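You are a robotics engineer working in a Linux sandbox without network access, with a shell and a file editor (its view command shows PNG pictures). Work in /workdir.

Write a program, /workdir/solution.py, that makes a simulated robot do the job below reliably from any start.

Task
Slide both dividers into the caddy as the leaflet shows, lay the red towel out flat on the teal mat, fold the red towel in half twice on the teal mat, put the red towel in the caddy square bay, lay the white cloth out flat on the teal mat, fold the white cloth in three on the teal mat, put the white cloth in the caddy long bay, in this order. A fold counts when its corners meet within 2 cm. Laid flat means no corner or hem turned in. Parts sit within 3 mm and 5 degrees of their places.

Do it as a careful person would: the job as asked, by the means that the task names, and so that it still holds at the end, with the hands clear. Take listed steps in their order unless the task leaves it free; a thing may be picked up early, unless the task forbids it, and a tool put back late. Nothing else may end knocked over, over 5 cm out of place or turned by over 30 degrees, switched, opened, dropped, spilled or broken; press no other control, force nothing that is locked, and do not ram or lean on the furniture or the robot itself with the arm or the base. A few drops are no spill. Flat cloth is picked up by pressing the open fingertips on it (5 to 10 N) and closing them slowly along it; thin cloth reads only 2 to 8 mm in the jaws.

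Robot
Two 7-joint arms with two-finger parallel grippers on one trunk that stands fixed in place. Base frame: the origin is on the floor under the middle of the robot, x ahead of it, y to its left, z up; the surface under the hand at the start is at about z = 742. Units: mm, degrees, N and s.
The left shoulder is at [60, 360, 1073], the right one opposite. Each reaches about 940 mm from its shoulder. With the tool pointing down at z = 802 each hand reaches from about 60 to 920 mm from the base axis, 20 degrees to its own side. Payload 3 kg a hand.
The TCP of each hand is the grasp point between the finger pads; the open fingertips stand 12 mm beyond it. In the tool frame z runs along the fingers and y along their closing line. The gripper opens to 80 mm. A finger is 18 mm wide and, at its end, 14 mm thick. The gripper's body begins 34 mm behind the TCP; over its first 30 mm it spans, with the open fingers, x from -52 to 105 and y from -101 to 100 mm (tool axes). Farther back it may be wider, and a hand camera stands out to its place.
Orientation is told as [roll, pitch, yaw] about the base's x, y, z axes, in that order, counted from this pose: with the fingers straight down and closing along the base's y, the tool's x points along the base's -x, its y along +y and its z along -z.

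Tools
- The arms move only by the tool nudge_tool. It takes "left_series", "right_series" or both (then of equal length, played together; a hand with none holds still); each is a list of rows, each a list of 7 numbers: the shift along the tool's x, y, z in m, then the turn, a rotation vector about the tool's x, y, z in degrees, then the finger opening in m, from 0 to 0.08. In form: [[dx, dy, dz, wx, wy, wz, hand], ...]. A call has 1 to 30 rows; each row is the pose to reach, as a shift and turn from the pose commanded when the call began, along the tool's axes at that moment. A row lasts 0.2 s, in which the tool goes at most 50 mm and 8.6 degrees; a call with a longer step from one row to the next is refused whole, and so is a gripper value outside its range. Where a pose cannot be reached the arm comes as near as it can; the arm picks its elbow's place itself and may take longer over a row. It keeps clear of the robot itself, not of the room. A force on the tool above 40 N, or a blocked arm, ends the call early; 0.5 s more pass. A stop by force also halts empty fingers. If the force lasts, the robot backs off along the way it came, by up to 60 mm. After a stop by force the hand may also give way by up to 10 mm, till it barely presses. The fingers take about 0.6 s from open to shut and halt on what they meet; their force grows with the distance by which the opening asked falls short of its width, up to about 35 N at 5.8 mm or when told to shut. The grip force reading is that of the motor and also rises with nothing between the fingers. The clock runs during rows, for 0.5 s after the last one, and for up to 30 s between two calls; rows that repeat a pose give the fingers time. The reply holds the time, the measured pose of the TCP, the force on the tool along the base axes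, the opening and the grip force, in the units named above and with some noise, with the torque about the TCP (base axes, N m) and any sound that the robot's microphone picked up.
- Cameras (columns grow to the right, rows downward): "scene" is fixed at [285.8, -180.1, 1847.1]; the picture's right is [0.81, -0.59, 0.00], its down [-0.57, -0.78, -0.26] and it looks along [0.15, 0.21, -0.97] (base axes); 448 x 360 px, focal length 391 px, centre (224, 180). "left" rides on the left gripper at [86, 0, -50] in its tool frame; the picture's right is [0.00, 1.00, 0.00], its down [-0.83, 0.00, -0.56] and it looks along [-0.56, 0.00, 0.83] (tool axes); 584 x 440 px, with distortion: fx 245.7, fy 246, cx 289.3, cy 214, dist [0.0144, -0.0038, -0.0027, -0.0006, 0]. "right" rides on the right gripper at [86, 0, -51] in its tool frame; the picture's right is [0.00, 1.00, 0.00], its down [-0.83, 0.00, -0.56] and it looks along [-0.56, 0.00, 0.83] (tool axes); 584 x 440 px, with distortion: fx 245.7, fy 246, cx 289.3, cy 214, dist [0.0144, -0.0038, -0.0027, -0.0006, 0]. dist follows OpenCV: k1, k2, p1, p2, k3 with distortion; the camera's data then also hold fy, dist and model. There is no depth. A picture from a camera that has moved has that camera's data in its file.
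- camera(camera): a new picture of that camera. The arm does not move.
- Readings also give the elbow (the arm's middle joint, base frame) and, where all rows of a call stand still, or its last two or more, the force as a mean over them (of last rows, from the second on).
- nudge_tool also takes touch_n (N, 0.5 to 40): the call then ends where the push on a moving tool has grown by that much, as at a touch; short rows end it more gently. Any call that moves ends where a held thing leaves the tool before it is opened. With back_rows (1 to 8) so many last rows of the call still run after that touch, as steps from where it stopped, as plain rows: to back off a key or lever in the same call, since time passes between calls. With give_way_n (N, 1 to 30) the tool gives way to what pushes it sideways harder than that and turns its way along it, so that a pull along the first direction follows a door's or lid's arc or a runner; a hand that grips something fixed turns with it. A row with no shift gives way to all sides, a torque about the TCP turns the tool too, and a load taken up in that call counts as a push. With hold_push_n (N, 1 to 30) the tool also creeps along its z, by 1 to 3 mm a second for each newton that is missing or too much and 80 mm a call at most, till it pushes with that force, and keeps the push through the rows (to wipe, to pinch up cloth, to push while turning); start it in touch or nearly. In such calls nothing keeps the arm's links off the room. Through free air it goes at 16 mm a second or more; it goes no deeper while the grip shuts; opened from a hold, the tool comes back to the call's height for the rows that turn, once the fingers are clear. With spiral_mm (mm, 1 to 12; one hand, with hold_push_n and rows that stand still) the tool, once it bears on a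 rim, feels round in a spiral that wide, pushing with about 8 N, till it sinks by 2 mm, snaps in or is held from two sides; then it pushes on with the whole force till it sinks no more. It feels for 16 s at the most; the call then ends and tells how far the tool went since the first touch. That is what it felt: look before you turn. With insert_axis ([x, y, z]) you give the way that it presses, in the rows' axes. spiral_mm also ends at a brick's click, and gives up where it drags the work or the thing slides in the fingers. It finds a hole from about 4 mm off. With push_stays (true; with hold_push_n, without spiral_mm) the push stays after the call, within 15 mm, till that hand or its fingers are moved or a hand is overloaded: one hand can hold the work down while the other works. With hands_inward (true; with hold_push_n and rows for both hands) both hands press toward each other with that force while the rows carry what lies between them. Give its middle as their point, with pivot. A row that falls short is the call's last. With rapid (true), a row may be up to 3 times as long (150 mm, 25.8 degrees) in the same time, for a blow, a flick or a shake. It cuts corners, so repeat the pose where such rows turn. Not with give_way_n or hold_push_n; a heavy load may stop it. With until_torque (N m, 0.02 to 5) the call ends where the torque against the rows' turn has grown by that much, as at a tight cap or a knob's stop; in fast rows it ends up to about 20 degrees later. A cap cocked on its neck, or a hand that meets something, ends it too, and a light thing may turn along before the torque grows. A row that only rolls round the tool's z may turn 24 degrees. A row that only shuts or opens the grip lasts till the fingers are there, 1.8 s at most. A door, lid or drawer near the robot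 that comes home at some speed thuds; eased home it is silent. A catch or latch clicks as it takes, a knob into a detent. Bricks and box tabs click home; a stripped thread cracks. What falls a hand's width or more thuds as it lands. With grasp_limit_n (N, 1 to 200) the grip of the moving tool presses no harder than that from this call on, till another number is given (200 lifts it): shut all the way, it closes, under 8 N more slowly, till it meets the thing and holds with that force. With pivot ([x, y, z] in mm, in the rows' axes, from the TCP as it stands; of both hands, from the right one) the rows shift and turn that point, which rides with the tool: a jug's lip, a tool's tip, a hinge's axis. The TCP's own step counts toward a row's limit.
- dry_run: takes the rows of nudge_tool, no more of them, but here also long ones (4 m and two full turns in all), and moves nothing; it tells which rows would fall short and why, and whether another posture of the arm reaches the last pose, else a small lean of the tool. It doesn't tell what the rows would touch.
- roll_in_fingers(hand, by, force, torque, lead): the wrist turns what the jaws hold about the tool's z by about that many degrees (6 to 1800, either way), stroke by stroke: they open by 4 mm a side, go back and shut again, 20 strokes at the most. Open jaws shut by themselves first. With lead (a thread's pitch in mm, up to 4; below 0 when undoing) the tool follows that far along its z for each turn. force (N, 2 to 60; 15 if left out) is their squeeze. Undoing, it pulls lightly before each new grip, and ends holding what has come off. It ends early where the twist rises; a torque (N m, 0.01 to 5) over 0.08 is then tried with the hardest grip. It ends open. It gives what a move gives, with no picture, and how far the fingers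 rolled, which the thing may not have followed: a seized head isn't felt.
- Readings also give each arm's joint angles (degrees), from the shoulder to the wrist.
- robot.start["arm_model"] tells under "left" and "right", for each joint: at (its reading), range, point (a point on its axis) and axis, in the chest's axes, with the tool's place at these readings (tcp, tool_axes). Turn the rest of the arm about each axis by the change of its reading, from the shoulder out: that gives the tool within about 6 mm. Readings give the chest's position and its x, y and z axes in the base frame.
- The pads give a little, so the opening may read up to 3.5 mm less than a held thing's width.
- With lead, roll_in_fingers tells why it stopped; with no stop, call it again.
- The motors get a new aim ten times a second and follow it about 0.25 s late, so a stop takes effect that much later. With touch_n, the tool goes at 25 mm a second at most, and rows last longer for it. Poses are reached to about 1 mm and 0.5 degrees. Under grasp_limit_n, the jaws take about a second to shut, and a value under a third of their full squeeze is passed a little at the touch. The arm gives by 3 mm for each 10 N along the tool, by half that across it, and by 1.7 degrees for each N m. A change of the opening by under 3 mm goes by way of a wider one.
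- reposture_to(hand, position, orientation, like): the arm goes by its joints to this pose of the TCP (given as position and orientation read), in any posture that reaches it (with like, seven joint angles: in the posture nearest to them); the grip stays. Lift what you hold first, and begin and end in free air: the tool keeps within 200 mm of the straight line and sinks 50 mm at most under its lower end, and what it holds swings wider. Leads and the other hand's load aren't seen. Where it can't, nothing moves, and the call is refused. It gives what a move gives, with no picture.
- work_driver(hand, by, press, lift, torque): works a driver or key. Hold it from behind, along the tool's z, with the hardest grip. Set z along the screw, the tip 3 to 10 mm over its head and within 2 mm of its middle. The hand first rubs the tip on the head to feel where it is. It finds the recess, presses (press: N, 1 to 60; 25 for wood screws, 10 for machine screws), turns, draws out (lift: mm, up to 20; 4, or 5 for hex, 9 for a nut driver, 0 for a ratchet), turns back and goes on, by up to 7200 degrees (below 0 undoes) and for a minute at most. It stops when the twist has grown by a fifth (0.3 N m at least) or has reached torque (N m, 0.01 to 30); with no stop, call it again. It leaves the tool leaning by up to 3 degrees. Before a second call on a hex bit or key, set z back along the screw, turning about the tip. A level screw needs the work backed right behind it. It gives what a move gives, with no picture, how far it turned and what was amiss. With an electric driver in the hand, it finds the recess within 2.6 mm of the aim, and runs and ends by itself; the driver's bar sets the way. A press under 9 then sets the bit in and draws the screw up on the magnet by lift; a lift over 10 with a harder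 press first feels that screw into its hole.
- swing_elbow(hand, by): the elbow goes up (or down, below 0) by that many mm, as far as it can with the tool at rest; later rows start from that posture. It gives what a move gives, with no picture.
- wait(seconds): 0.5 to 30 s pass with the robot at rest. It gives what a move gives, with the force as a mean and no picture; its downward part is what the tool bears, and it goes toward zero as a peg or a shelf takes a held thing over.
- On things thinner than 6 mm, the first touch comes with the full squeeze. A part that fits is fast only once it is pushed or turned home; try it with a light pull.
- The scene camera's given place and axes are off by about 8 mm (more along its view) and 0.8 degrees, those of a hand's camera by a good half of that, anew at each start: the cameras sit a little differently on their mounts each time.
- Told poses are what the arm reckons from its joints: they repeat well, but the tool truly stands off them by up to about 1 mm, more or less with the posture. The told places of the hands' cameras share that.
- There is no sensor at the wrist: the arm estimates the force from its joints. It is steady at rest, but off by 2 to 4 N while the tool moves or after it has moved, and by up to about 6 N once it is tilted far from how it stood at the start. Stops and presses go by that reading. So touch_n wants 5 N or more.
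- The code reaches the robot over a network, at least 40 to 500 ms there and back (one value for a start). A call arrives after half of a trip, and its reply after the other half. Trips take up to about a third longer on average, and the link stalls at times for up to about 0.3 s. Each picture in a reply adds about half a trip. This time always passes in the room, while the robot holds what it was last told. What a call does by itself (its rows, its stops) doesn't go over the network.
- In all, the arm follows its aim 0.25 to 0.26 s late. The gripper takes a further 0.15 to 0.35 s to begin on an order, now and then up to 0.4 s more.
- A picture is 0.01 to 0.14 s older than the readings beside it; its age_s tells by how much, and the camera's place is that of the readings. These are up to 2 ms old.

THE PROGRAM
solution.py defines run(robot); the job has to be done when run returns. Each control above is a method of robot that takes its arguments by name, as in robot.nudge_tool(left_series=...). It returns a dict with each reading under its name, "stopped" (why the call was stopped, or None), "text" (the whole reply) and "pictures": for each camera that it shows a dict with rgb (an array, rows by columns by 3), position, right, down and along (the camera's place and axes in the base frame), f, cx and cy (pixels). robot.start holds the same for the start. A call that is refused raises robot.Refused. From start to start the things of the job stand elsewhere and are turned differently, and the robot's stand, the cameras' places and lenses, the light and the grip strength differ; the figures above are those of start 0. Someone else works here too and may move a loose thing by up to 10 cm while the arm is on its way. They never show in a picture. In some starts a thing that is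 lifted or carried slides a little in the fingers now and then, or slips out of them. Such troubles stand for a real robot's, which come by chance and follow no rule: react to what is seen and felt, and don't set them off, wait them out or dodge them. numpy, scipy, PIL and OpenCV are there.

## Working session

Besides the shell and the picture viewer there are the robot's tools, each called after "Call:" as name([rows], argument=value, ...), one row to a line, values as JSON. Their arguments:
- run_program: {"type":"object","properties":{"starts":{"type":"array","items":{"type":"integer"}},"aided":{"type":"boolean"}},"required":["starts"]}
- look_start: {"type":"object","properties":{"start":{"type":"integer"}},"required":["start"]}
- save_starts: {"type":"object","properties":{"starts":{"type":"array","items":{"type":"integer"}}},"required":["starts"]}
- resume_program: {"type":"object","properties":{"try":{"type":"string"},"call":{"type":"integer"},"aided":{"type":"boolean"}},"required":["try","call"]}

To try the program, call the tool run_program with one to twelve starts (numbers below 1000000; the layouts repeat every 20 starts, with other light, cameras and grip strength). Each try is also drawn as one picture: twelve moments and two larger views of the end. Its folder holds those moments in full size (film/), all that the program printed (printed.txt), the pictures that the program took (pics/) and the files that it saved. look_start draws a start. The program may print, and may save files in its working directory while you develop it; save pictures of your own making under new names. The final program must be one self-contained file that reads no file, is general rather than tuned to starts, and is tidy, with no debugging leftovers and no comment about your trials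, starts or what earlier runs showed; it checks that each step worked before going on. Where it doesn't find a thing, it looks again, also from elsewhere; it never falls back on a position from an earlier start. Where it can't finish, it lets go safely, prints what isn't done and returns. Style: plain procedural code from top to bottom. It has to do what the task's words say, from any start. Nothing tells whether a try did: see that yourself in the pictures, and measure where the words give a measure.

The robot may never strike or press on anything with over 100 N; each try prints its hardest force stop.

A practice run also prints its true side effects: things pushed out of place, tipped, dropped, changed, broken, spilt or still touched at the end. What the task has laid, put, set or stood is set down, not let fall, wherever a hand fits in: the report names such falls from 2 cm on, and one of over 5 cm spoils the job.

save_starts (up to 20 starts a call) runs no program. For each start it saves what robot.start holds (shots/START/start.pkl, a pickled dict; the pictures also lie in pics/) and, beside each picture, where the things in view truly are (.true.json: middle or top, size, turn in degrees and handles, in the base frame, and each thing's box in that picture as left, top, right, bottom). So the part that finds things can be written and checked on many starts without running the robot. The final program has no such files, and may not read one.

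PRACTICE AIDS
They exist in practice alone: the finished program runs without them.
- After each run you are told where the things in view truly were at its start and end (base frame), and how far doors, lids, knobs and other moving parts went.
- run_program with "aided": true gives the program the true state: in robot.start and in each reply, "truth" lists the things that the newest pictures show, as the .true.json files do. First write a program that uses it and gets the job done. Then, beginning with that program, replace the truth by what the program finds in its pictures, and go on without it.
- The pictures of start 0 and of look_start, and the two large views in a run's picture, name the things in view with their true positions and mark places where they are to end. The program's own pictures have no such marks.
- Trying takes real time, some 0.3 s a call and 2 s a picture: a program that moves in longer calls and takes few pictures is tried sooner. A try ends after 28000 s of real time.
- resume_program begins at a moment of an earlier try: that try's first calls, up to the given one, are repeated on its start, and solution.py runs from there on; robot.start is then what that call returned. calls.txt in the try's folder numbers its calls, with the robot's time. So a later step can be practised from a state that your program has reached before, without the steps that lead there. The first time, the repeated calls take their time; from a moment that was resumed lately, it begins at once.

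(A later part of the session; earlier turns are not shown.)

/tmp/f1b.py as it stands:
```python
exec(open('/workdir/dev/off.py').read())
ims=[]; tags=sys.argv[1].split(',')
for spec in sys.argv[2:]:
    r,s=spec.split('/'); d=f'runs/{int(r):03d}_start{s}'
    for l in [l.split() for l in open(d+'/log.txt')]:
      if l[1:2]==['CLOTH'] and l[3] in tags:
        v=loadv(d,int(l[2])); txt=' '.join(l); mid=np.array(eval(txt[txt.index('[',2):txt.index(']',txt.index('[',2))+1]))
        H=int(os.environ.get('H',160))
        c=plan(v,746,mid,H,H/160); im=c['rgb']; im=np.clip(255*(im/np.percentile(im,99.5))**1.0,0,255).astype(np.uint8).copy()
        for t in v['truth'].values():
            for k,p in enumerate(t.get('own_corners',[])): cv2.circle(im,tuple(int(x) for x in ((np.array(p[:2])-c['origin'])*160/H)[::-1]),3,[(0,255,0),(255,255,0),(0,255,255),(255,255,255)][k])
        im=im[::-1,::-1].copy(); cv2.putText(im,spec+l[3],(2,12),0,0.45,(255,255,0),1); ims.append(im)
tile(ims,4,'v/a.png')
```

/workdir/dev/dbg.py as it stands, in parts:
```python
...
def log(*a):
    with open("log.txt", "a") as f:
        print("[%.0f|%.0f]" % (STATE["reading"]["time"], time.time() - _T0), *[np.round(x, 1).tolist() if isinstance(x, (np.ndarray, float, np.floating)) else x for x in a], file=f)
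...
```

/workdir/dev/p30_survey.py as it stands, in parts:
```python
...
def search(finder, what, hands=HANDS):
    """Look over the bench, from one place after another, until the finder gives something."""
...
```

Call:
run_program(aided=true, starts=[0,1,2,3,4,5,6,8,9,10,13,16])

```text
start 0: the program ran to its end; ended at 355 s after 147 calls; force stops 0; side effects: none; picture: runs/046_start0/film.png
truly, at the start (base frame, mm): long divider middle [510.0, 476.0, 769.0], turned -90.0 degrees; short divider middle [510.0, 417.0, 769.0], turned -90.0 degrees; red towel middle [449.0, 309.0, 756.0], its own corners [[382.0, 377.0, 753.0], [386.0, 242.0, 742.0], [508.0, 230.0, 749.0], [533.0, 359.0, 741.0]], 31% lying open; teal mat top [525.0, 40.0, 742.0], turned -90.0 degrees; caddy square bay top [457.0, -232.0, 744.0], turned -90.0 degrees; white cloth middle [624.0, 300.0, 755.0], its own corners [[575.0, 381.0, 741.0], [577.0, 242.0, 741.0], [705.0, 211.0, 741.0], [681.0, 391.0, 741.0]], 36% lying open; caddy long bay top [510.0, -382.0, 744.0], turned -90.0 degrees; caddy middle [510.0, -295.0, 760.0], turned -90.0 degrees; leaflet middle [883.0, -29.0, 873.0], turned -98.0 degrees
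truly, at the end (base frame, mm): long divider middle [510.0, -316.0, 769.0], turned -90.0 degrees; short divider middle [555.0, -232.0, 769.0], turned 180.0 degrees; red towel middle [439.0, -233.0, 753.0], its own corners [[386.0, -175.0, 747.0], [397.0, -174.0, 764.0], [378.0, -162.0, 745.0], [371.0, -183.0, 745.0]], 27% lying open; teal mat top [525.0, 40.0, 742.0], turned -90.0 degrees; caddy square bay top [458.0, -232.0, 744.0], turned -90.0 degrees; white cloth middle [624.0, 300.0, 755.0], its own corners [[575.0, 381.0, 741.0], [577.0, 242.0, 741.0], [705.0, 211.0, 741.0], [681.0, 391.0, 741.0]], 36% lying open; caddy long bay top [510.0, -382.0, 744.0], turned -90.0 degrees; caddy middle [510.0, -295.0, 760.0], turned -90.0 degrees; leaflet middle [883.0, -29.0, 873.0], turned -98.0 degrees

start 1: the program ran to its end; ended at 479 s after 203 calls; force stops 0; side effects: none; picture: runs/046_start1/film.png
truly, at the start (base frame, mm): long divider middle [510.0, 476.0, 769.0], turned -90.0 degrees; short divider middle [510.0, 417.0, 769.0], turned -90.0 degrees; red towel middle [449.0, 310.0, 756.0], its own corners [[382.0, 377.0, 753.0], [386.0, 243.0, 742.0], [508.0, 230.0, 749.0], [533.0, 359.0, 741.0]], 31% lying open; teal mat top [525.0, 40.0, 742.0], turned -90.0 degrees; caddy square bay top [458.0, -232.0, 744.0], turned -90.0 degrees; white cloth middle [624.0, 300.0, 755.0], its own corners [[575.0, 381.0, 741.0], [577.0, 242.0, 741.0], [705.0, 212.0, 741.0], [681.0, 391.0, 741.0]], 36% lying open; caddy long bay top [510.0, -382.0, 744.0], turned -90.0 degrees; caddy middle [510.0, -295.0, 760.0], turned -90.0 degrees; leaflet middle [869.0, -161.0, 873.0], turned -82.0 degrees; stock carton middle [915.0, 500.0,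 795.0], turned -94.0 degrees
truly, at the end (base frame, mm): long divider middle [511.0, -315.0, 769.0], turned -90.0 degrees; short divider middle [556.0, -232.0, 769.0], turned -180.0 degrees; red towel middle [559.0, -29.0, 757.0], its own corners [[589.0, -93.0, 747.0], [472.0, -73.0, 757.0], [451.0, -68.0, 743.0], [604.0, -119.0, 743.0]], 29% lying open; teal mat top [525.0, 40.0, 742.0], turned -90.0 degrees; caddy square bay top [458.0, -232.0, 744.0], turned -90.0 degrees; white cloth middle [624.0, 300.0, 755.0], its own corners [[575.0, 381.0, 741.0], [577.0, 242.0, 741.0], [705.0, 212.0, 741.0], [681.0, 391.0, 741.0]], 36% lying open; caddy long bay top [510.0, -382.0, 744.0], turned -90.0 degrees; caddy middle [510.0, -295.0, 760.0], turned -90.0 degrees; leaflet middle [869.0, -161.0, 873.0], turned -82.0 degrees
FAILED cap

start 2: the program ran to its end; ended at 429 s after 199 calls; force stops 1, the hardest at 43 N; side effects: none; picture: runs/046_start2/film.png
truly, at the start (base frame, mm): long divider middle [510.0, 476.0, 769.0], turned -90.0 degrees; short divider middle [510.0, 417.0, 769.0], turned -90.0 degrees; red towel middle [449.0, 310.0, 756.0], its own corners [[382.0, 377.0, 753.0], [386.0, 243.0, 742.0], [508.0, 230.0, 749.0], [533.0, 359.0, 741.0]], 31% lying open; teal mat top [525.0, 40.0, 742.0], turned -90.0 degrees; caddy square bay top [458.0, -232.0, 744.0], turned -90.0 degrees; white cloth middle [624.0, 300.0, 755.0], its own corners [[575.0, 381.0, 741.0], [577.0, 242.0, 741.0], [705.0, 212.0, 741.0], [681.0, 391.0, 741.0]], 36% lying open; caddy long bay top [510.0, -382.0, 744.0], turned -90.0 degrees; caddy middle [510.0, -295.0, 760.0], turned -90.0 degrees
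truly, at the end (base frame, mm): long divider middle [511.0, -316.0, 769.0], turned -90.0 degrees; short divider middle [555.0, -232.0, 769.0], turned -180.0 degrees; red towel middle [595.0, -55.0, 756.0], its own corners [[546.0, -111.0, 757.0], [526.0, -49.0, 762.0], [526.0, -79.0, 751.0], [564.0, -105.0, 743.0]], 25% lying open; teal mat top [525.0, 40.0, 742.0], turned -90.0 degrees; caddy square bay top [458.0, -232.0, 744.0], turned -90.0 degrees; white cloth middle [624.0, 300.0, 755.0], its own corners [[575.0, 381.0, 741.0], [577.0, 242.0, 741.0], [705.0, 212.0, 741.0], [681.0, 391.0, 741.0]], 36% lying open; caddy long bay top [510.0, -382.0, 744.0], turned -90.0 degrees; leaflet middle [861.0, 28.0, 873.0], turned -104.0 degrees; caddy middle [510.0, -295.0, 760.0], turned -90.0 degrees
FAILED it does not lie flat

start 3: the program ran to its end; ended at 311 s after 151 calls; force stops 0; side effects: none; picture: runs/046_start3/film.png
truly, at the start (base frame, mm): long divider middle [510.0, 476.0, 769.0], turned -90.0 degrees; short divider middle [510.0, 417.0, 769.0], turned -90.0 degrees; red towel middle [449.0, 309.0, 756.0], its own corners [[382.0, 377.0, 753.0], [386.0, 242.0, 742.0], [508.0, 230.0, 749.0], [533.0, 359.0, 741.0]], 31% lying open; teal mat top [525.0, 40.0, 742.0], turned -90.0 degrees; caddy square bay top [457.0, -232.0, 744.0], turned -90.0 degrees; white cloth middle [624.0, 300.0, 755.0], its own corners [[575.0, 381.0, 741.0], [577.0, 242.0, 741.0], [705.0, 211.0, 741.0], [681.0, 391.0, 741.0]], 36% lying open; caddy long bay top [510.0, -382.0, 744.0], turned -90.0 degrees; caddy middle [510.0, -295.0, 760.0], turned -90.0 degrees; leaflet middle [865.0, 2.0, 873.0], turned -102.0 degrees; stock carton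 middle [915.0, 500.0, 795.0], turned -94.0 degrees
truly, at the end (base frame, mm): long divider middle [550.0, -317.0, 789.0], turned -91.0 degrees; short divider middle [596.0, -233.0, 788.0], turned 179.0 degrees; red towel middle [466.0, -226.0, 753.0], its own corners [[414.0, -290.0, 754.0], [418.0, -273.0, 745.0], [404.0, -284.0, 756.0], [445.0, -290.0, 745.0]], 24% lying open; teal mat top [525.0, 40.0, 742.0], turned -90.0 degrees; caddy square bay top [500.0, -232.0, 744.0], turned -91.0 degrees; white cloth middle [624.0, 300.0, 755.0], its own corners [[575.0, 381.0, 741.0], [577.0, 242.0, 741.0], [705.0, 211.0, 741.0], [681.0, 391.0, 741.0]], 36% lying open; caddy long bay top [550.0, -383.0, 744.0], turned -91.0 degrees; caddy middle [551.0, -296.0, 760.0], turned -91.0 degrees; leaflet middle [865.0, 2.0, 873.0], turned -102.0 degrees

start 4: the program ran to its end; ended at 353 s after 156 calls; force stops 0; side effects: none; picture: runs/046_start4/film.png
truly, at the start (base frame, mm): long divider middle [510.0, 476.0, 769.0], turned -90.0 degrees; short divider middle [510.0, 417.0, 769.0], turned -90.0 degrees; red towel middle [449.0, 310.0, 756.0], its own corners [[382.0, 377.0, 753.0], [386.0, 243.0, 742.0], [508.0, 230.0, 749.0], [533.0, 359.0, 741.0]], 31% lying open; teal mat top [525.0, 40.0, 742.0], turned -90.0 degrees; caddy square bay top [458.0, -232.0, 744.0], turned -90.0 degrees; white cloth middle [624.0, 300.0, 755.0], its own corners [[575.0, 381.0, 741.0], [577.0, 242.0, 741.0], [705.0, 212.0, 741.0], [681.0, 391.0, 741.0]], 36% lying open; caddy long bay top [510.0, -382.0, 744.0], turned -90.0 degrees; caddy middle [510.0, -295.0, 760.0], turned -90.0 degrees
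truly, at the end (base frame, mm): long divider middle [511.0, -315.0, 769.0], turned -90.0 degrees; short divider middle [555.0, -232.0, 769.0], turned -180.0 degrees; red towel middle [441.0, -238.0, 755.0], its own corners [[377.0, -197.0, 747.0], [386.0, -176.0, 753.0], [395.0, -155.0, 745.0], [409.0, -169.0, 748.0]], 27% lying open; teal mat top [525.0, 40.0, 742.0], turned -90.0 degrees; caddy square bay top [458.0, -232.0, 744.0], turned -90.0 degrees; white cloth middle [624.0, 300.0, 755.0], its own corners [[575.0, 381.0, 741.0], [577.0, 242.0, 741.0], [705.0, 212.0, 741.0], [681.0, 391.0, 741.0]], 36% lying open; caddy long bay top [510.0, -382.0, 744.0], turned -90.0 degrees; caddy middle [510.0, -295.0, 760.0], turned -90.0 degrees; leaflet middle [881.0, -134.0, 873.0], turned -95.0 degrees

start 5: the program ran to its end; ended at 356 s after 159 calls; force stops 0; side effects: none; picture: runs/046_start5/film.png
truly, at the start (base frame, mm): long divider middle [510.0, 476.0, 769.0], turned -90.0 degrees; short divider middle [510.0, 417.0, 769.0], turned -90.0 degrees; red towel middle [449.0, 310.0, 756.0], its own corners [[382.0, 377.0, 753.0], [386.0, 243.0, 742.0], [508.0, 230.0, 749.0], [533.0, 359.0, 741.0]], 31% lying open; teal mat top [525.0, 40.0, 742.0], turned -90.0 degrees; caddy square bay top [458.0, -232.0, 744.0], turned -90.0 degrees; white cloth middle [624.0, 300.0, 755.0], its own corners [[575.0, 381.0, 741.0], [577.0, 242.0, 741.0], [705.0, 212.0, 741.0], [681.0, 391.0, 741.0]], 36% lying open; caddy long bay top [510.0, -382.0, 744.0], turned -90.0 degrees; caddy middle [510.0, -295.0, 760.0], turned -90.0 degrees; leaflet middle [880.0, 42.0, 873.0], turned -87.0 degrees
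truly, at the end (base frame, mm): long divider middle [510.0, -316.0, 769.0], turned -90.0 degrees; short divider middle [555.0, -232.0, 769.0], turned -180.0 degrees; red towel middle [434.0, -225.0, 753.0], its own corners [[374.0, -173.0, 745.0], [394.0, -174.0, 772.0], [376.0, -160.0, 754.0], [391.0, -167.0, 752.0]], 24% lying open; teal mat top [525.0, 40.0, 742.0], turned -90.0 degrees; caddy square bay top [458.0, -232.0, 744.0], turned -90.0 degrees; white cloth middle [624.0, 300.0, 755.0], its own corners [[575.0, 381.0, 741.0], [577.0, 242.0, 741.0], [705.0, 212.0, 741.0], [681.0, 391.0, 741.0]], 36% lying open; caddy long bay top [510.0, -382.0, 744.0], turned -90.0 degrees; caddy middle [510.0, -295.0, 760.0], turned -90.0 degrees

start 6: the program ran to its end; ended at 325 s after 153 calls; force stops 2, the hardest at 40 N; side effects: none; picture: runs/046_start6/film.png
truly, at the start (base frame, mm): long divider middle [510.0, 476.0, 769.0], turned -90.0 degrees; short divider middle [510.0, 417.0, 769.0], turned -90.0 degrees; red towel middle [449.0, 309.0, 756.0], its own corners [[382.0, 377.0, 753.0], [386.0, 242.0, 742.0], [508.0, 230.0, 749.0], [533.0, 359.0, 741.0]], 31% lying open; teal mat top [525.0, 40.0, 742.0], turned -90.0 degrees; caddy square bay top [457.0, -232.0, 744.0], turned -90.0 degrees; white cloth middle [624.0, 300.0, 755.0], its own corners [[575.0, 381.0, 741.0], [577.0, 242.0, 741.0], [705.0, 211.0, 741.0], [681.0, 391.0, 741.0]], 36% lying open; caddy long bay top [510.0, -382.0, 744.0], turned -90.0 degrees; leaflet middle [825.0, 55.0, 873.0], turned -90.0 degrees; caddy middle [510.0, -295.0, 760.0], turned -90.0 degrees
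truly, at the end (base frame, mm): long divider middle [510.0, -318.0, 769.0], turned -91.0 degrees; short divider middle [556.0, -233.0, 769.0], turned 180.0 degrees; red towel middle [447.0, -235.0, 774.0], its own corners [[408.0, -156.0, 769.0], [429.0, -212.0, 745.0], [474.0, -305.0, 754.0], [486.0, -200.0, 745.0]], 21% lying open; teal mat top [525.0, 40.0, 742.0], turned -90.0 degrees; white cloth middle [510.0, -371.0, 748.0], its own corners [[377.0, -406.0, 745.0], [629.0, -408.0, 763.0], [644.0, -350.0, 749.0], [390.0, -322.0, 751.0]], 36% lying open; caddy long bay top [509.0, -384.0, 744.0], turned -91.0 degrees; caddy middle [510.0, -297.0, 760.0], turned -91.0 degrees

start 8: the program ran to its end; ended at 346 s after 152 calls; force stops 0; side effects: none; picture: runs/046_start8/film.png
truly, at the start (base frame, mm): long divider middle [510.0, 476.0, 769.0], turned -90.0 degrees; short divider middle [510.0, 417.0, 769.0], turned -90.0 degrees; red towel middle [449.0, 310.0, 756.0], its own corners [[382.0, 377.0, 753.0], [386.0, 243.0, 742.0], [508.0, 230.0, 749.0], [533.0, 359.0, 741.0]], 31% lying open; teal mat top [525.0, 40.0, 742.0], turned -90.0 degrees; caddy square bay top [458.0, -232.0, 744.0], turned -90.0 degrees; white cloth middle [624.0, 300.0, 755.0], its own corners [[575.0, 381.0, 741.0], [577.0, 242.0, 741.0], [705.0, 212.0, 741.0], [681.0, 391.0, 741.0]], 36% lying open; caddy long bay top [510.0, -382.0, 744.0], turned -90.0 degrees; caddy middle [510.0, -295.0, 760.0], turned -90.0 degrees
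truly, at the end (base frame, mm): long divider middle [511.0, -299.0, 769.0], turned -93.0 degrees; short divider middle [560.0, -217.0, 769.0], turned 177.0 degrees; red towel middle [451.0, -212.0, 769.0], its own corners [[421.0, -130.0, 766.0], [440.0, -201.0, 750.0], [493.0, -230.0, 745.0], [491.0, -171.0, 745.0]], 23% lying open; teal mat top [525.0, 40.0, 742.0], turned -90.0 degrees; caddy square bay top [463.0, -213.0, 744.0], turned -92.0 degrees; white cloth middle [510.0, -365.0, 752.0], its own corners [[393.0, -303.0, 762.0], [638.0, -335.0, 745.0], [628.0, -420.0, 745.0], [383.0, -400.0, 763.0]], 43% lying open; caddy long bay top [509.0, -365.0, 744.0], turned -92.0 degrees; caddy middle [512.0, -278.0, 760.0], turned -92.0 degrees

start 9: the program ran to its end; ended at 329 s after 152 calls; force stops 1, the hardest at 40 N; side effects: none; picture: runs/046_start9/film.png
truly, at the start (base frame, mm): long divider middle [510.0, 476.0, 769.0], turned -90.0 degrees; short divider middle [510.0, 417.0, 769.0], turned -90.0 degrees; red towel middle [449.0, 309.0, 756.0], its own corners [[382.0, 377.0, 753.0], [386.0, 242.0, 742.0], [508.0, 230.0, 749.0], [533.0, 359.0, 741.0]], 31% lying open; teal mat top [525.0, 40.0, 742.0], turned -90.0 degrees; caddy square bay top [457.0, -232.0, 744.0], turned -90.0 degrees; white cloth middle [624.0, 300.0, 755.0], its own corners [[575.0, 381.0, 741.0], [577.0, 242.0, 741.0], [705.0, 211.0, 741.0], [681.0, 391.0, 741.0]], 36% lying open; caddy long bay top [510.0, -382.0, 744.0], turned -90.0 degrees; leaflet middle [867.0, -61.0, 873.0], turned -94.0 degrees; caddy middle [510.0, -295.0, 760.0], turned -90.0 degrees
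truly, at the end (base frame, mm): long divider middle [512.0, -322.0, 769.0], turned -91.0 degrees; short divider middle [558.0, -239.0, 769.0], turned 179.0 degrees; red towel middle [449.0, -245.0, 769.0], its own corners [[419.0, -158.0, 757.0], [445.0, -233.0, 745.0], [435.0, -315.0, 745.0], [473.0, -209.0, 745.0]], 25% lying open; teal mat top [525.0, 40.0, 742.0], turned -90.0 degrees; white cloth middle [531.0, -359.0, 764.0], its own corners [[381.0, -404.0, 745.0], [623.0, -426.0, 759.0], [637.0, -346.0, 749.0], [518.0, -253.0, 762.0]], 44% lying open; caddy long bay top [511.0, -389.0, 744.0], turned -91.0 degrees; caddy middle [512.0, -302.0, 760.0], turned -91.0 degrees

start 10: the program ran to its end; ended at 352 s after 153 calls; force stops 0; side effects: none; picture: runs/046_start10/film.png
truly, at the start (base frame, mm): long divider middle [510.0, 476.0, 769.0], turned -90.0 degrees; short divider middle [510.0, 417.0, 769.0], turned -90.0 degrees; red towel middle [449.0, 309.0, 756.0], its own corners [[382.0, 377.0, 753.0], [386.0, 242.0, 742.0], [508.0, 230.0, 749.0], [533.0, 359.0, 741.0]], 31% lying open; teal mat top [525.0, 40.0, 742.0], turned -90.0 degrees; caddy square bay top [457.0, -232.0, 744.0], turned -90.0 degrees; white cloth middle [624.0, 300.0, 755.0], its own corners [[575.0, 381.0, 741.0], [577.0, 242.0, 741.0], [705.0, 211.0, 741.0], [681.0, 391.0, 741.0]], 36% lying open; caddy long bay top [510.0, -382.0, 744.0], turned -90.0 degrees; caddy middle [510.0, -295.0, 760.0], turned -90.0 degrees; stock carton middle [915.0, 500.0, 795.0], turned -94.0 degrees
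truly, at the end (base frame, mm): long divider middle [510.0, -310.0, 769.0], turned -91.0 degrees; short divider middle [556.0, -226.0, 769.0], turned 179.0 degrees; red towel middle [449.0, -229.0, 775.0], its own corners [[417.0, -150.0, 760.0], [426.0, -220.0, 745.0], [439.0, -294.0, 745.0], [472.0, -198.0, 745.0]], 21% lying open; teal mat top [525.0, 40.0, 742.0], turned -90.0 degrees; caddy square bay top [458.0, -225.0, 744.0], turned -91.0 degrees; white cloth middle [512.0, -395.0, 758.0], its own corners [[389.0, -385.0, 745.0], [632.0, -394.0, 746.0], [632.0, -358.0, 760.0], [388.0, -360.0, 746.0]], 26% lying open; caddy long bay top [507.0, -376.0, 744.0], turned -91.0 degrees; caddy middle [509.0, -289.0, 760.0], turned -91.0 degrees; leaflet middle [810.0, -96.0, 873.0], turned -100.0 degrees

start 13: the program ran to its end; ended at 323 s after 156 calls; force stops 4, the hardest at 40 N; side effects: none; picture: runs/046_start13/film.png
truly, at the start (base frame, mm): long divider middle [510.0, 476.0, 769.0], turned -90.0 degrees; short divider middle [510.0, 417.0, 769.0], turned -90.0 degrees; red towel middle [449.0, 310.0, 756.0], its own corners [[382.0, 377.0, 753.0], [386.0, 243.0, 742.0], [508.0, 230.0, 749.0], [533.0, 359.0, 741.0]], 31% lying open; teal mat top [525.0, 40.0, 742.0], turned -90.0 degrees; caddy square bay top [458.0, -232.0, 744.0], turned -90.0 degrees; white cloth middle [624.0, 300.0, 755.0], its own corners [[575.0, 381.0, 741.0], [577.0, 242.0, 741.0], [705.0, 212.0, 741.0], [681.0, 391.0, 741.0]], 36% lying open; caddy long bay top [510.0, -382.0, 744.0], turned -90.0 degrees; leaflet middle [813.0, -125.0, 873.0], turned -96.0 degrees; caddy middle [510.0, -295.0, 760.0], turned -90.0 degrees
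truly, at the end (base frame, mm): long divider middle [498.0, 121.0, 747.0], turned -87.0 degrees; short divider middle [556.0, -234.0, 769.0], turned 180.0 degrees; red towel middle [449.0, -228.0, 771.0], its own corners [[409.0, -157.0, 757.0], [431.0, -219.0, 745.0], [483.0, -284.0, 753.0], [489.0, -217.0, 745.0]], 20% lying open; teal mat top [525.0, 40.0, 742.0], turned -90.0 degrees; caddy square bay top [459.0, -233.0, 744.0], turned -90.0 degrees; white cloth middle [508.0, -373.0, 752.0], its own corners [[374.0, -380.0, 777.0], [592.0, -410.0, 762.0], [644.0, -374.0, 745.0], [399.0, -352.0, 745.0]], 31% lying open; caddy long bay top [510.0, -384.0, 744.0], turned -90.0 degrees; caddy middle [511.0, -297.0, 760.0], turned -90.0 degrees; leaflet middle [813.0, -125.0, 873.0], turned -96.0 degrees

start 16: the program ran to its end; ended at 327 s after 152 calls; force stops 0; side effects: none; picture: runs/046_start16/film.png
truly, at the start (base frame, mm): long divider middle [510.0, 476.0, 769.0], turned -90.0 degrees; short divider middle [510.0, 417.0, 769.0], turned -90.0 degrees; red towel middle [449.0, 310.0, 756.0], its own corners [[382.0, 377.0, 753.0], [386.0, 243.0, 742.0], [508.0, 230.0, 749.0], [533.0, 359.0, 741.0]], 31% lying open; teal mat top [525.0, 40.0, 742.0], turned -90.0 degrees; caddy square bay top [458.0, -232.0, 744.0], turned -90.0 degrees; white cloth middle [624.0, 300.0, 755.0], its own corners [[575.0, 381.0, 741.0], [577.0, 242.0, 741.0], [705.0, 212.0, 741.0], [681.0, 391.0, 741.0]], 36% lying open; caddy long bay top [510.0, -382.0, 744.0], turned -90.0 degrees; caddy middle [510.0, -295.0, 760.0], turned -90.0 degrees
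truly, at the end (base frame, mm): long divider middle [510.0, -306.0, 769.0], turned -92.0 degrees; short divider middle [558.0, -223.0, 769.0], turned 178.0 degrees; red towel middle [437.0, -234.0, 768.0], its own corners [[387.0, -155.0, 757.0], [429.0, -215.0, 745.0], [483.0, -285.0, 745.0], [481.0, -197.0, 745.0]], 24% lying open; teal mat top [525.0, 40.0, 742.0], turned -90.0 degrees; caddy square bay top [459.0, -220.0, 744.0], turned -92.0 degrees; white cloth middle [506.0, -370.0, 753.0], its own corners [[372.0, -395.0, 745.0], [618.0, -416.0, 745.0], [627.0, -330.0, 765.0], [386.0, -343.0, 757.0]], 32% lying open; caddy long bay top [507.0, -372.0, 744.0], turned -92.0 degrees; caddy middle [510.0, -285.0, 760.0], turned -92.0 degrees
```

```bash
cd /workdir; cat > /tmp/tail.py <<'EOF'
import re,sys,glob
r=int(sys.argv[1])
for s in sys.argv[2:]:
    L=[l for l in open(f'/workdir/runs/{r:03d}_start{s}/log.txt') if ' look ' not in l and 'swung' not in l and 'sides' not in l and '] wide' not in l]
    print('==',s,*[l.split('VAR')[1].strip() for l in L if 'VAR' in l])
    idx=[i for i,l in enumerate(L) if ' F1 ' in l]
    if not idx: continue
    j=max(k for k in range(idx[0]) if ' CLOTH ' in L[k])
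    for l in L[j+1:]:
        l=re.sub(r' \[[^]]*\] F\[[^]]*\]','',l) if not re.search(r'\] (stow|over)',l) else l
        l=l.replace('the force on the tool passed its limit','40N').replace('stopped in ','').replace('red towel ','').replace('white cloth ','')
        if 'JOLT' in l: print('   J',end=''); continue
        if 'elbow' in l or 'raised' in l: continue
        print(re.sub(r'\|\d+\]',']',l)[:170].rstrip().replace(', ',','))
EOF
python3 /tmp/tail.py 46 0 1 2 3 4 5; H=130 python3 /tmp/f1b.py F1,F2,END 46/0 46/1 46/2 46/3 46/4 46/5
```

```text
== 0 red {'fheight': 30.0, 'fover': 8.0, 'hand2': 'left', 'hbite': 50.0}
[218]  [[406,188,755],[402,-67,743],[658,-67,745],[657,183,748]] open 100.0 top 755.0
[238] pinched l: [623.9,165.6,755.1] w2.0 g30.6 r: [621.6,-48.0,756.2] w2.6 g24.2
[240] fold left [621.2,166.0] [429.9,167.8]
[240] fold right [619.1,-49.0] [430.3,-43.0]
[244] hang [[406,188,755],[403,-67,743],[430,-63,771],[431,168,797]] open 49.0 top 797.0
[260] CLOTH 9 F1 [460.6,55.8] 88.8 LxW 267.0 119.5 gap 8.8 area% 42.8
[260]  [[406,188,755],[403,-67,743],[409,-65,761],[452,175,760]] open 49.0 top 761.0
[277] pinched l: [443.4,-19.4,755.8] w3.6 g35.1
[296] CLOTH 10 F2 [459.8,135.2] -87.6 LxW 137.7 123.8 gap 7.0 area% 23.2
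[296]  [[402,188,750],[413,189,768],[395,196,746],[446,189,745]] open 26.0 top 771.0
[318] pinched l: [472.6,184.2,757.5] w4.8 g35.0 r: [475.3,83.9,758.9] w4.4 g34.4
[324] square [468.7,135.5] 61.6
[324] hang [[463,189,804],[437,183,811],[464,201,793],[462,182,789]] open 10.0 top 918.0
[331] over l: [356.0,-180.7,894.6] [-21.2,-1.7,-89.1] F[-1.6,-11.1,-0.1] w4.2 g35.1 r: [354.9,-285.4,894.1] [21.8,-13.2,84.7] F[0.6,11.1,0.7] w3.8 g35.5
[338] stow l: [462.6,-181.1,769.4] [-0.5,-2.2,-90.1] F[-2.1,-6.2,0.9] w4.2 g34.6 r: [461.2,-284.6,770.0] [0.7,-14.7,89.8] F[-4.0,4.6,4.2] w4.0 g34.8
[338] hang [[386,-175,747],[392,-179,769],[383,-161,746],[371,-183,751]] open 21.0 top 793.0
[354] CLOTH 11 END [457.5,-232.0]
[354]  [[386,-175,747],[397,-174,764],[378,-162,745],[371,-183,745]] open 27.0 top 777.0
[354]  caddy [510.0,-295.0,760.0] -90.0 0
== 1 red {'fheight': 8.0, 'fover': 2.0, 'fstroke': 30.0, 'hand2': 'right', 'hbite': 50.0}
[302]  [[404,190,754],[409,-60,754],[658,-68,751],[640,181,743]] open 98.0 top 759.0
[321] pinched l: [616.1,168.5,755.6] w2.3 g34.7 r: [617.9,-49.7,756.0] w8.6 g34.9
[323] fold left [612.3,169.0] [436.6,172.0]
[323] fold right [614.4,-50.3] [436.4,-47.5]
[327] hang [[407,191,753],[412,-60,754],[436,-52,764],[437,183,749]] open 49.0 top 765.0
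[342] CLOTH 11 F1 [463.7,57.5] 89.4 LxW 265.8 136.0 gap 12.8 area% 48.7
[342]  [[405,192,749],[406,-65,750],[401,-64,751],[410,185,757]] open 52.0 top 760.0
[362] pinched r: [448.2,135.1,756.2] w3.5 g35.0
[386] CLOTH 12 F2 [459.7,-29.4] -87.7 LxW 151.5 131.8 gap 30.6 area% 23.9
[386]  [[405,-85,757],[405,-68,743],[397,-66,743],[408,-108,749]] open 26.0 top 784.0
[386] BADFOLD
[388] CLOTH 13  [459.7,-29.1] -87.6 LxW 150.7 131.4 gap 30.2 area% 23.9
[388]  [[405,-85,757],[405,-68,743],[397,-66,743],[408,-108,749]] open 26.0 top 784.0
[388] DRAW [524.0,-72.3] 2.0
[413] pinched r: [490.4,-41.4,760.4] w3.5 g10.5
[430] CLOTH 14  [509.3,-37.1] -35.0 LxW 171.3 140.9 gap 59.6 area% 25.4
[430]  [[510,-122,755],[414,-41,746],[431,-69,748],[536,-141,745]] open 29.0 top 781.0
[430] FETCH [537.2,-41.7] [59.0,37.7] right
   J[452] pinched r: [537.1,-41.5,758.7] w2.7 g34.7
[469] CLOTH 15  [560.5,-28.4] -18.6 LxW 183.1 142.2 gap 66.3 area% 26.6
[469]  [[589,-93,747],[472,-73,757],[451,-68,743],[604,-119,743]] open 29.0 top 788.0
[469] FETCH [573.6,-28.8] [36.2,47.9] right
[478] FAILED cap
[478]  l: [409.9,470.0,1011.8] w80.0 g0.1 r: [574.1,-29.0,843.6] w44.1 g0.0
== 2 red {'fheight': 18.0, 'fover': 6.0, 'fstroke': 24.0, 'hand2': 'right', 'hbite': 42.0}
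[203]  [[405,193,755],[397,-61,743],[653,-68,745],[651,183,743]] open 100.0 top 755.0
[220] pinched l: [617.4,167.5,755.7] w6.8 g9.3 r: [620.2,-51.8,755.6] w2.5 g23.6
[222] fold left [614.3,167.8] [432.2,175.8]
[222] fold right [616.6,-51.3] [426.6,-43.5]
[226] hang [[408,194,755],[398,-61,743],[427,-59,761],[432,191,760]] open 47.0 top 776.0
[239] CLOTH 9 F1 [452.7,60.0] 87.6 LxW 268.2 138.5 gap 18.1 area% 49.0
[239]  [[406,194,753],[398,-61,743],[390,-58,753],[421,188,765]] open 52.0 top 765.0
   J[259] pinched r: [439.4,133.9,756.0] w8.6 g24.2
[281] CLOTH 10 F2 [446.6,-35.3] -2.3 LxW 145.5 143.1 gap 42.3 area% 22.5
[281]  [[391,-67,767],[399,-61,743],[373,-49,749],[436,-105,765]] open 24.0 top 788.0
[281] BADFOLD
[284] CLOTH 11  [447.2,-33.8] -2.3 LxW 145.5 142.7 gap 41.7 area% 22.4
[284]  [[391,-67,767],[399,-61,743],[373,-49,749],[436,-105,765]] open 24.0 top 788.0
[284] DRAW [510.0,-68.8] 1.7
[302] pinched r: [480.2,-38.6,763.0] w7.2 g21.5
[319] CLOTH 12  [530.6,-45.4] -26.7 LxW 143.6 129.9 gap 59.0 area% 18.6
[319]  [[518,-107,758],[447,-72,758],[459,-81,745],[563,-98,743]] open 21.0 top 783.0
[319] DRAW [616.8,-26.7] 3.7
[338] pinched r: [565.3,-30.6,759.3] w11.2 g22.4
[360] CLOTH 14  [556.0,-66.2] 15.2 LxW 155.3 128.0 gap 48.0 area% 20.7
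[360]  [[522,-120,752],[479,-77,746],[482,-91,743],[564,-102,743]] open 22.0 top 791.0
[360] DRAW [632.1,-44.7] 3.4
[377] pinched r: [589.1,-44.9,759.8] w10.8 g22.4
[392] CLOTH 15  [540.4,-57.4] -38.0 LxW 148.8 127.8 gap 52.9 area% 20.0
[392]  [[519,-118,755],[464,-70,750],[470,-85,743],[564,-104,743]] open 22.0 top 787.0
[392] DRAW [465.2,-29.3] 3.5
[410] pinched r: [500.5,-49.6,760.9] w4.0 g23.3
[428] CLOTH 17  [598.5,-62.6] -3.5 LxW 147.2 135.0 gap 28.6 area% 23.7
[428]  [[546,-111,757],[526,-49,762],[526,-79,751],[564,-105,743]] open 25.0 top 788.0
[428] FAILED it does not lie flat
[428]  l: [632.4,-42.5,1045.6] w79.9 g0.0 r: [409.8,-470.4,1012.1] w43.6 g0.0
== 3 red {'fheight': 40.0, 'fover': 10.0, 'hand2': 'right', 'hbite': 56.0, 'hthick': 4.2}
[188]  [[396,173,750],[421,-71,743],[656,-75,751],[657,177,743]] open 99.0 top 758.0
[206] pinched l: [625.2,156.5,755.8] w2.5 g17.4 r: [616.6,-59.3,755.3] w2.9 g11.5
[208] fold left [621.8,156.7] [423.9,155.6]
[208] fold right [613.4,-59.4] [427.8,-64.7]
[212] hang [[399,175,750],[421,-71,743],[428,-75,792],[424,171,788]] open 44.0 top 798.0
[225] CLOTH 9 F1 [456.8,47.2] 88.7 LxW 265.7 119.1 gap 10.1 area% 43.3
[225]  [[398,175,743],[421,-71,743],[398,-73,779],[437,160,759]] open 46.0 top 779.0
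[243] pinched r: [442.7,119.5,755.9] w5.2 g4.7
[264] CLOTH 10 F2 [443.2,-30.1] -0.4 LxW 143.7 131.8 gap 24.4 area% 24.5
[264]  [[390,-86,764],[420,-68,743],[381,-80,743],[427,-88,747]] open 26.0 top 767.0
[284] pinched l: [464.2,21.5,759.0] w5.2 g5.7 r: [460.2,-80.0,757.4] w6.1 g12.2
[289] square [455.9,-30.7] 79.9
[289] hang [[438,-84,827],[468,-60,835],[456,-78,806],[456,-84,850]] open 10.0 top 935.0
[293] over l: [355.8,-177.4,912.3] [-22.3,-15.9,-83.6] F[-1.2,-1.8,-0.3] w4.5 g4.0 r: [356.4,-282.8,912.5] [21.7,0.4,90.3] F[1.8,3.3,-0.7] w4.3 g27.1
[297] stow l: [469.4,-177.8,770.7] [-0.2,-17.1,-90.1] F[-1.8,-1.6,0.5] w4.9 g4.7 r: [468.2,-283.5,770.8] [-1.0,1.2,90.1] F[-5.8,2.6,3.6] w4.3 g27.3
[297] hang [[393,-289,753],[394,-274,745],[380,-284,756],[422,-291,745]] open 19.0 top 792.0
[310] CLOTH 11 END [457.5,-232.0]
[310]  [[414,-290,754],[418,-273,745],[404,-284,756],[445,-290,745]] open 24.0 top 779.0
[310]  caddy [551.0,-296.0,760.0] -91.0 0
== 4 red {'fheight': 12.0, 'fover': 4.0, 'fstroke': 36.0, 'hand2': 'left', 'hbite': 42.0, 'hthick': 4.2}
[227]  [[377,180,753],[385,-74,743],[641,-65,744],[631,191,743]] open 100.0 top 753.0
[244] pinched l: [598.1,172.0,756.4] w2.8 g12.2 r: [607.4,-47.6,755.8] w2.5 g12.3
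[246] fold left [595.6,171.5] [406.3,163.2]
[246] fold right [604.4,-48.0] [418.3,-52.8]
[250] hang [[377,180,754],[387,-75,743],[419,-70,753],[405,179,753]] open 49.0 top 768.0
[264] CLOTH 10 F1 [439.5,51.2] -86.8 LxW 265.4 137.5 gap 15.6 area% 48.9
[264]  [[376,180,751],[386,-75,743],[388,-72,758],[393,171,761]] open 52.0 top 761.0
[280] pinched l: [427.9,-23.0,756.5] w5.0 g6.9
[297] CLOTH 11 F2 [434.5,138.3] -87.4 LxW 138.8 136.8 gap 15.9 area% 24.8
[297]  [[374,180,747],[383,185,773],[377,198,751],[373,181,749]] open 27.0 top 773.0
[319] pinched l: [460.4,187.0,757.9] w2.8 g26.6 r: [466.0,84.4,759.2] w4.0 g27.3
[324] square [458.4,136.6] 84.8
[324] hang [[484,150,785],[433,193,818],[447,202,813],[488,161,794]] open 12.0 top 935.0
[331] over l: [357.2,-181.0,917.5] [-21.3,-1.9,-89.1] F[0.9,-3.7,-0.5] w2.8 g26.8 r: [355.8,-286.0,916.2] [21.9,-13.2,85.0] F[-0.7,3.0,0.4] w3.8 g26.7
[337] stow l: [478.2,-180.7,769.1] [-0.5,-2.0,-90.0] F[-1.6,-4.7,-1.8] w2.8 g27.1 r: [478.5,-285.7,769.2] [0.5,-14.3,89.9] F[-1.1,3.7,2.6] w3.5 g26.9
[337] hang [[377,-198,749],[387,-172,754],[395,-155,745],[410,-170,748]] open 23.0 top 784.0
[352] CLOTH 12 END [457.5,-232.0]
[352]  [[377,-197,747],[386,-176,753],[395,-155,745],[409,-169,748]] open 27.0 top 778.0
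[352]  caddy [510.0,-295.0,760.0] -90.0 0
== 5 red {'fheight': 22.0, 'fover': 6.0, 'hand2': 'left', 'hbite': 56.0}
[229]  [[380,193,743],[372,-66,743],[629,-77,750],[637,175,743]] open 100.0 top 750.0
[246] pinched l: [602.7,158.8,755.8] w2.8 g11.4 r: [594.8,-59.0,755.7] w2.5 g15.0
[248] fold left [599.4,159.0] [409.3,169.8]
[248] fold right [591.7,-58.8] [401.2,-49.9]
[253] hang [[381,193,743],[372,-65,743],[400,-61,773],[410,186,763]] open 48.0 top 779.0
[268] CLOTH 10 F1 [434.7,57.4] 87.0 LxW 267.5 121.8 gap 10.5 area% 42.9
[268]  [[381,193,743],[372,-65,743],[364,-59,759],[418,183,747]] open 48.0 top 760.0
[284] pinched l: [414.7,-15.0,755.9] w3.5 g22.6
[301] CLOTH 11 F2 [436.8,129.4] 88.3 LxW 130.7 126.1 gap 8.1 area% 21.3
[301]  [[381,193,743],[392,183,772],[376,189,745],[428,194,746]] open 24.0 top 773.0
[323] pinched l: [448.5,175.1,757.8] w7.0 g10.0 r: [444.2,74.4,758.7] w6.2 g11.7
[328] square [440.9,126.5] 56.6
[328] hang [[449,182,787],[405,180,828],[429,196,801],[432,195,821]] open 10.0 top 922.0
[335] over l: [356.0,-181.0,891.6] [-21.6,-2.0,-89.4] F[1.7,-3.8,-2.3] w4.5 g23.0 r: [353.9,-285.4,889.4] [21.8,-13.1,84.4] F[1.3,4.8,-0.6] w5.0 g23.5
[340] stow l: [456.9,-180.4,770.9] [-0.4,-2.4,-89.9] F[-1.1,-3.9,0.5] w4.5 g23.4 r: [457.2,-284.9,769.1] [0.7,-14.2,90.4] F[-1.1,3.1,-0.3] w5.0 g22.5
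[340] hang [[374,-173,745],[403,-175,773],[382,-161,755],[395,-168,751]] open 18.0 top 802.0
[355] CLOTH 12 END [457.5,-232.0]
[355]  [[374,-173,745],[394,-174,772],[376,-160,754],[391,-167,752]] open 24.0 top 776.0
[355]  caddy [510.0,-295.0,760.0] -90.0 0
```

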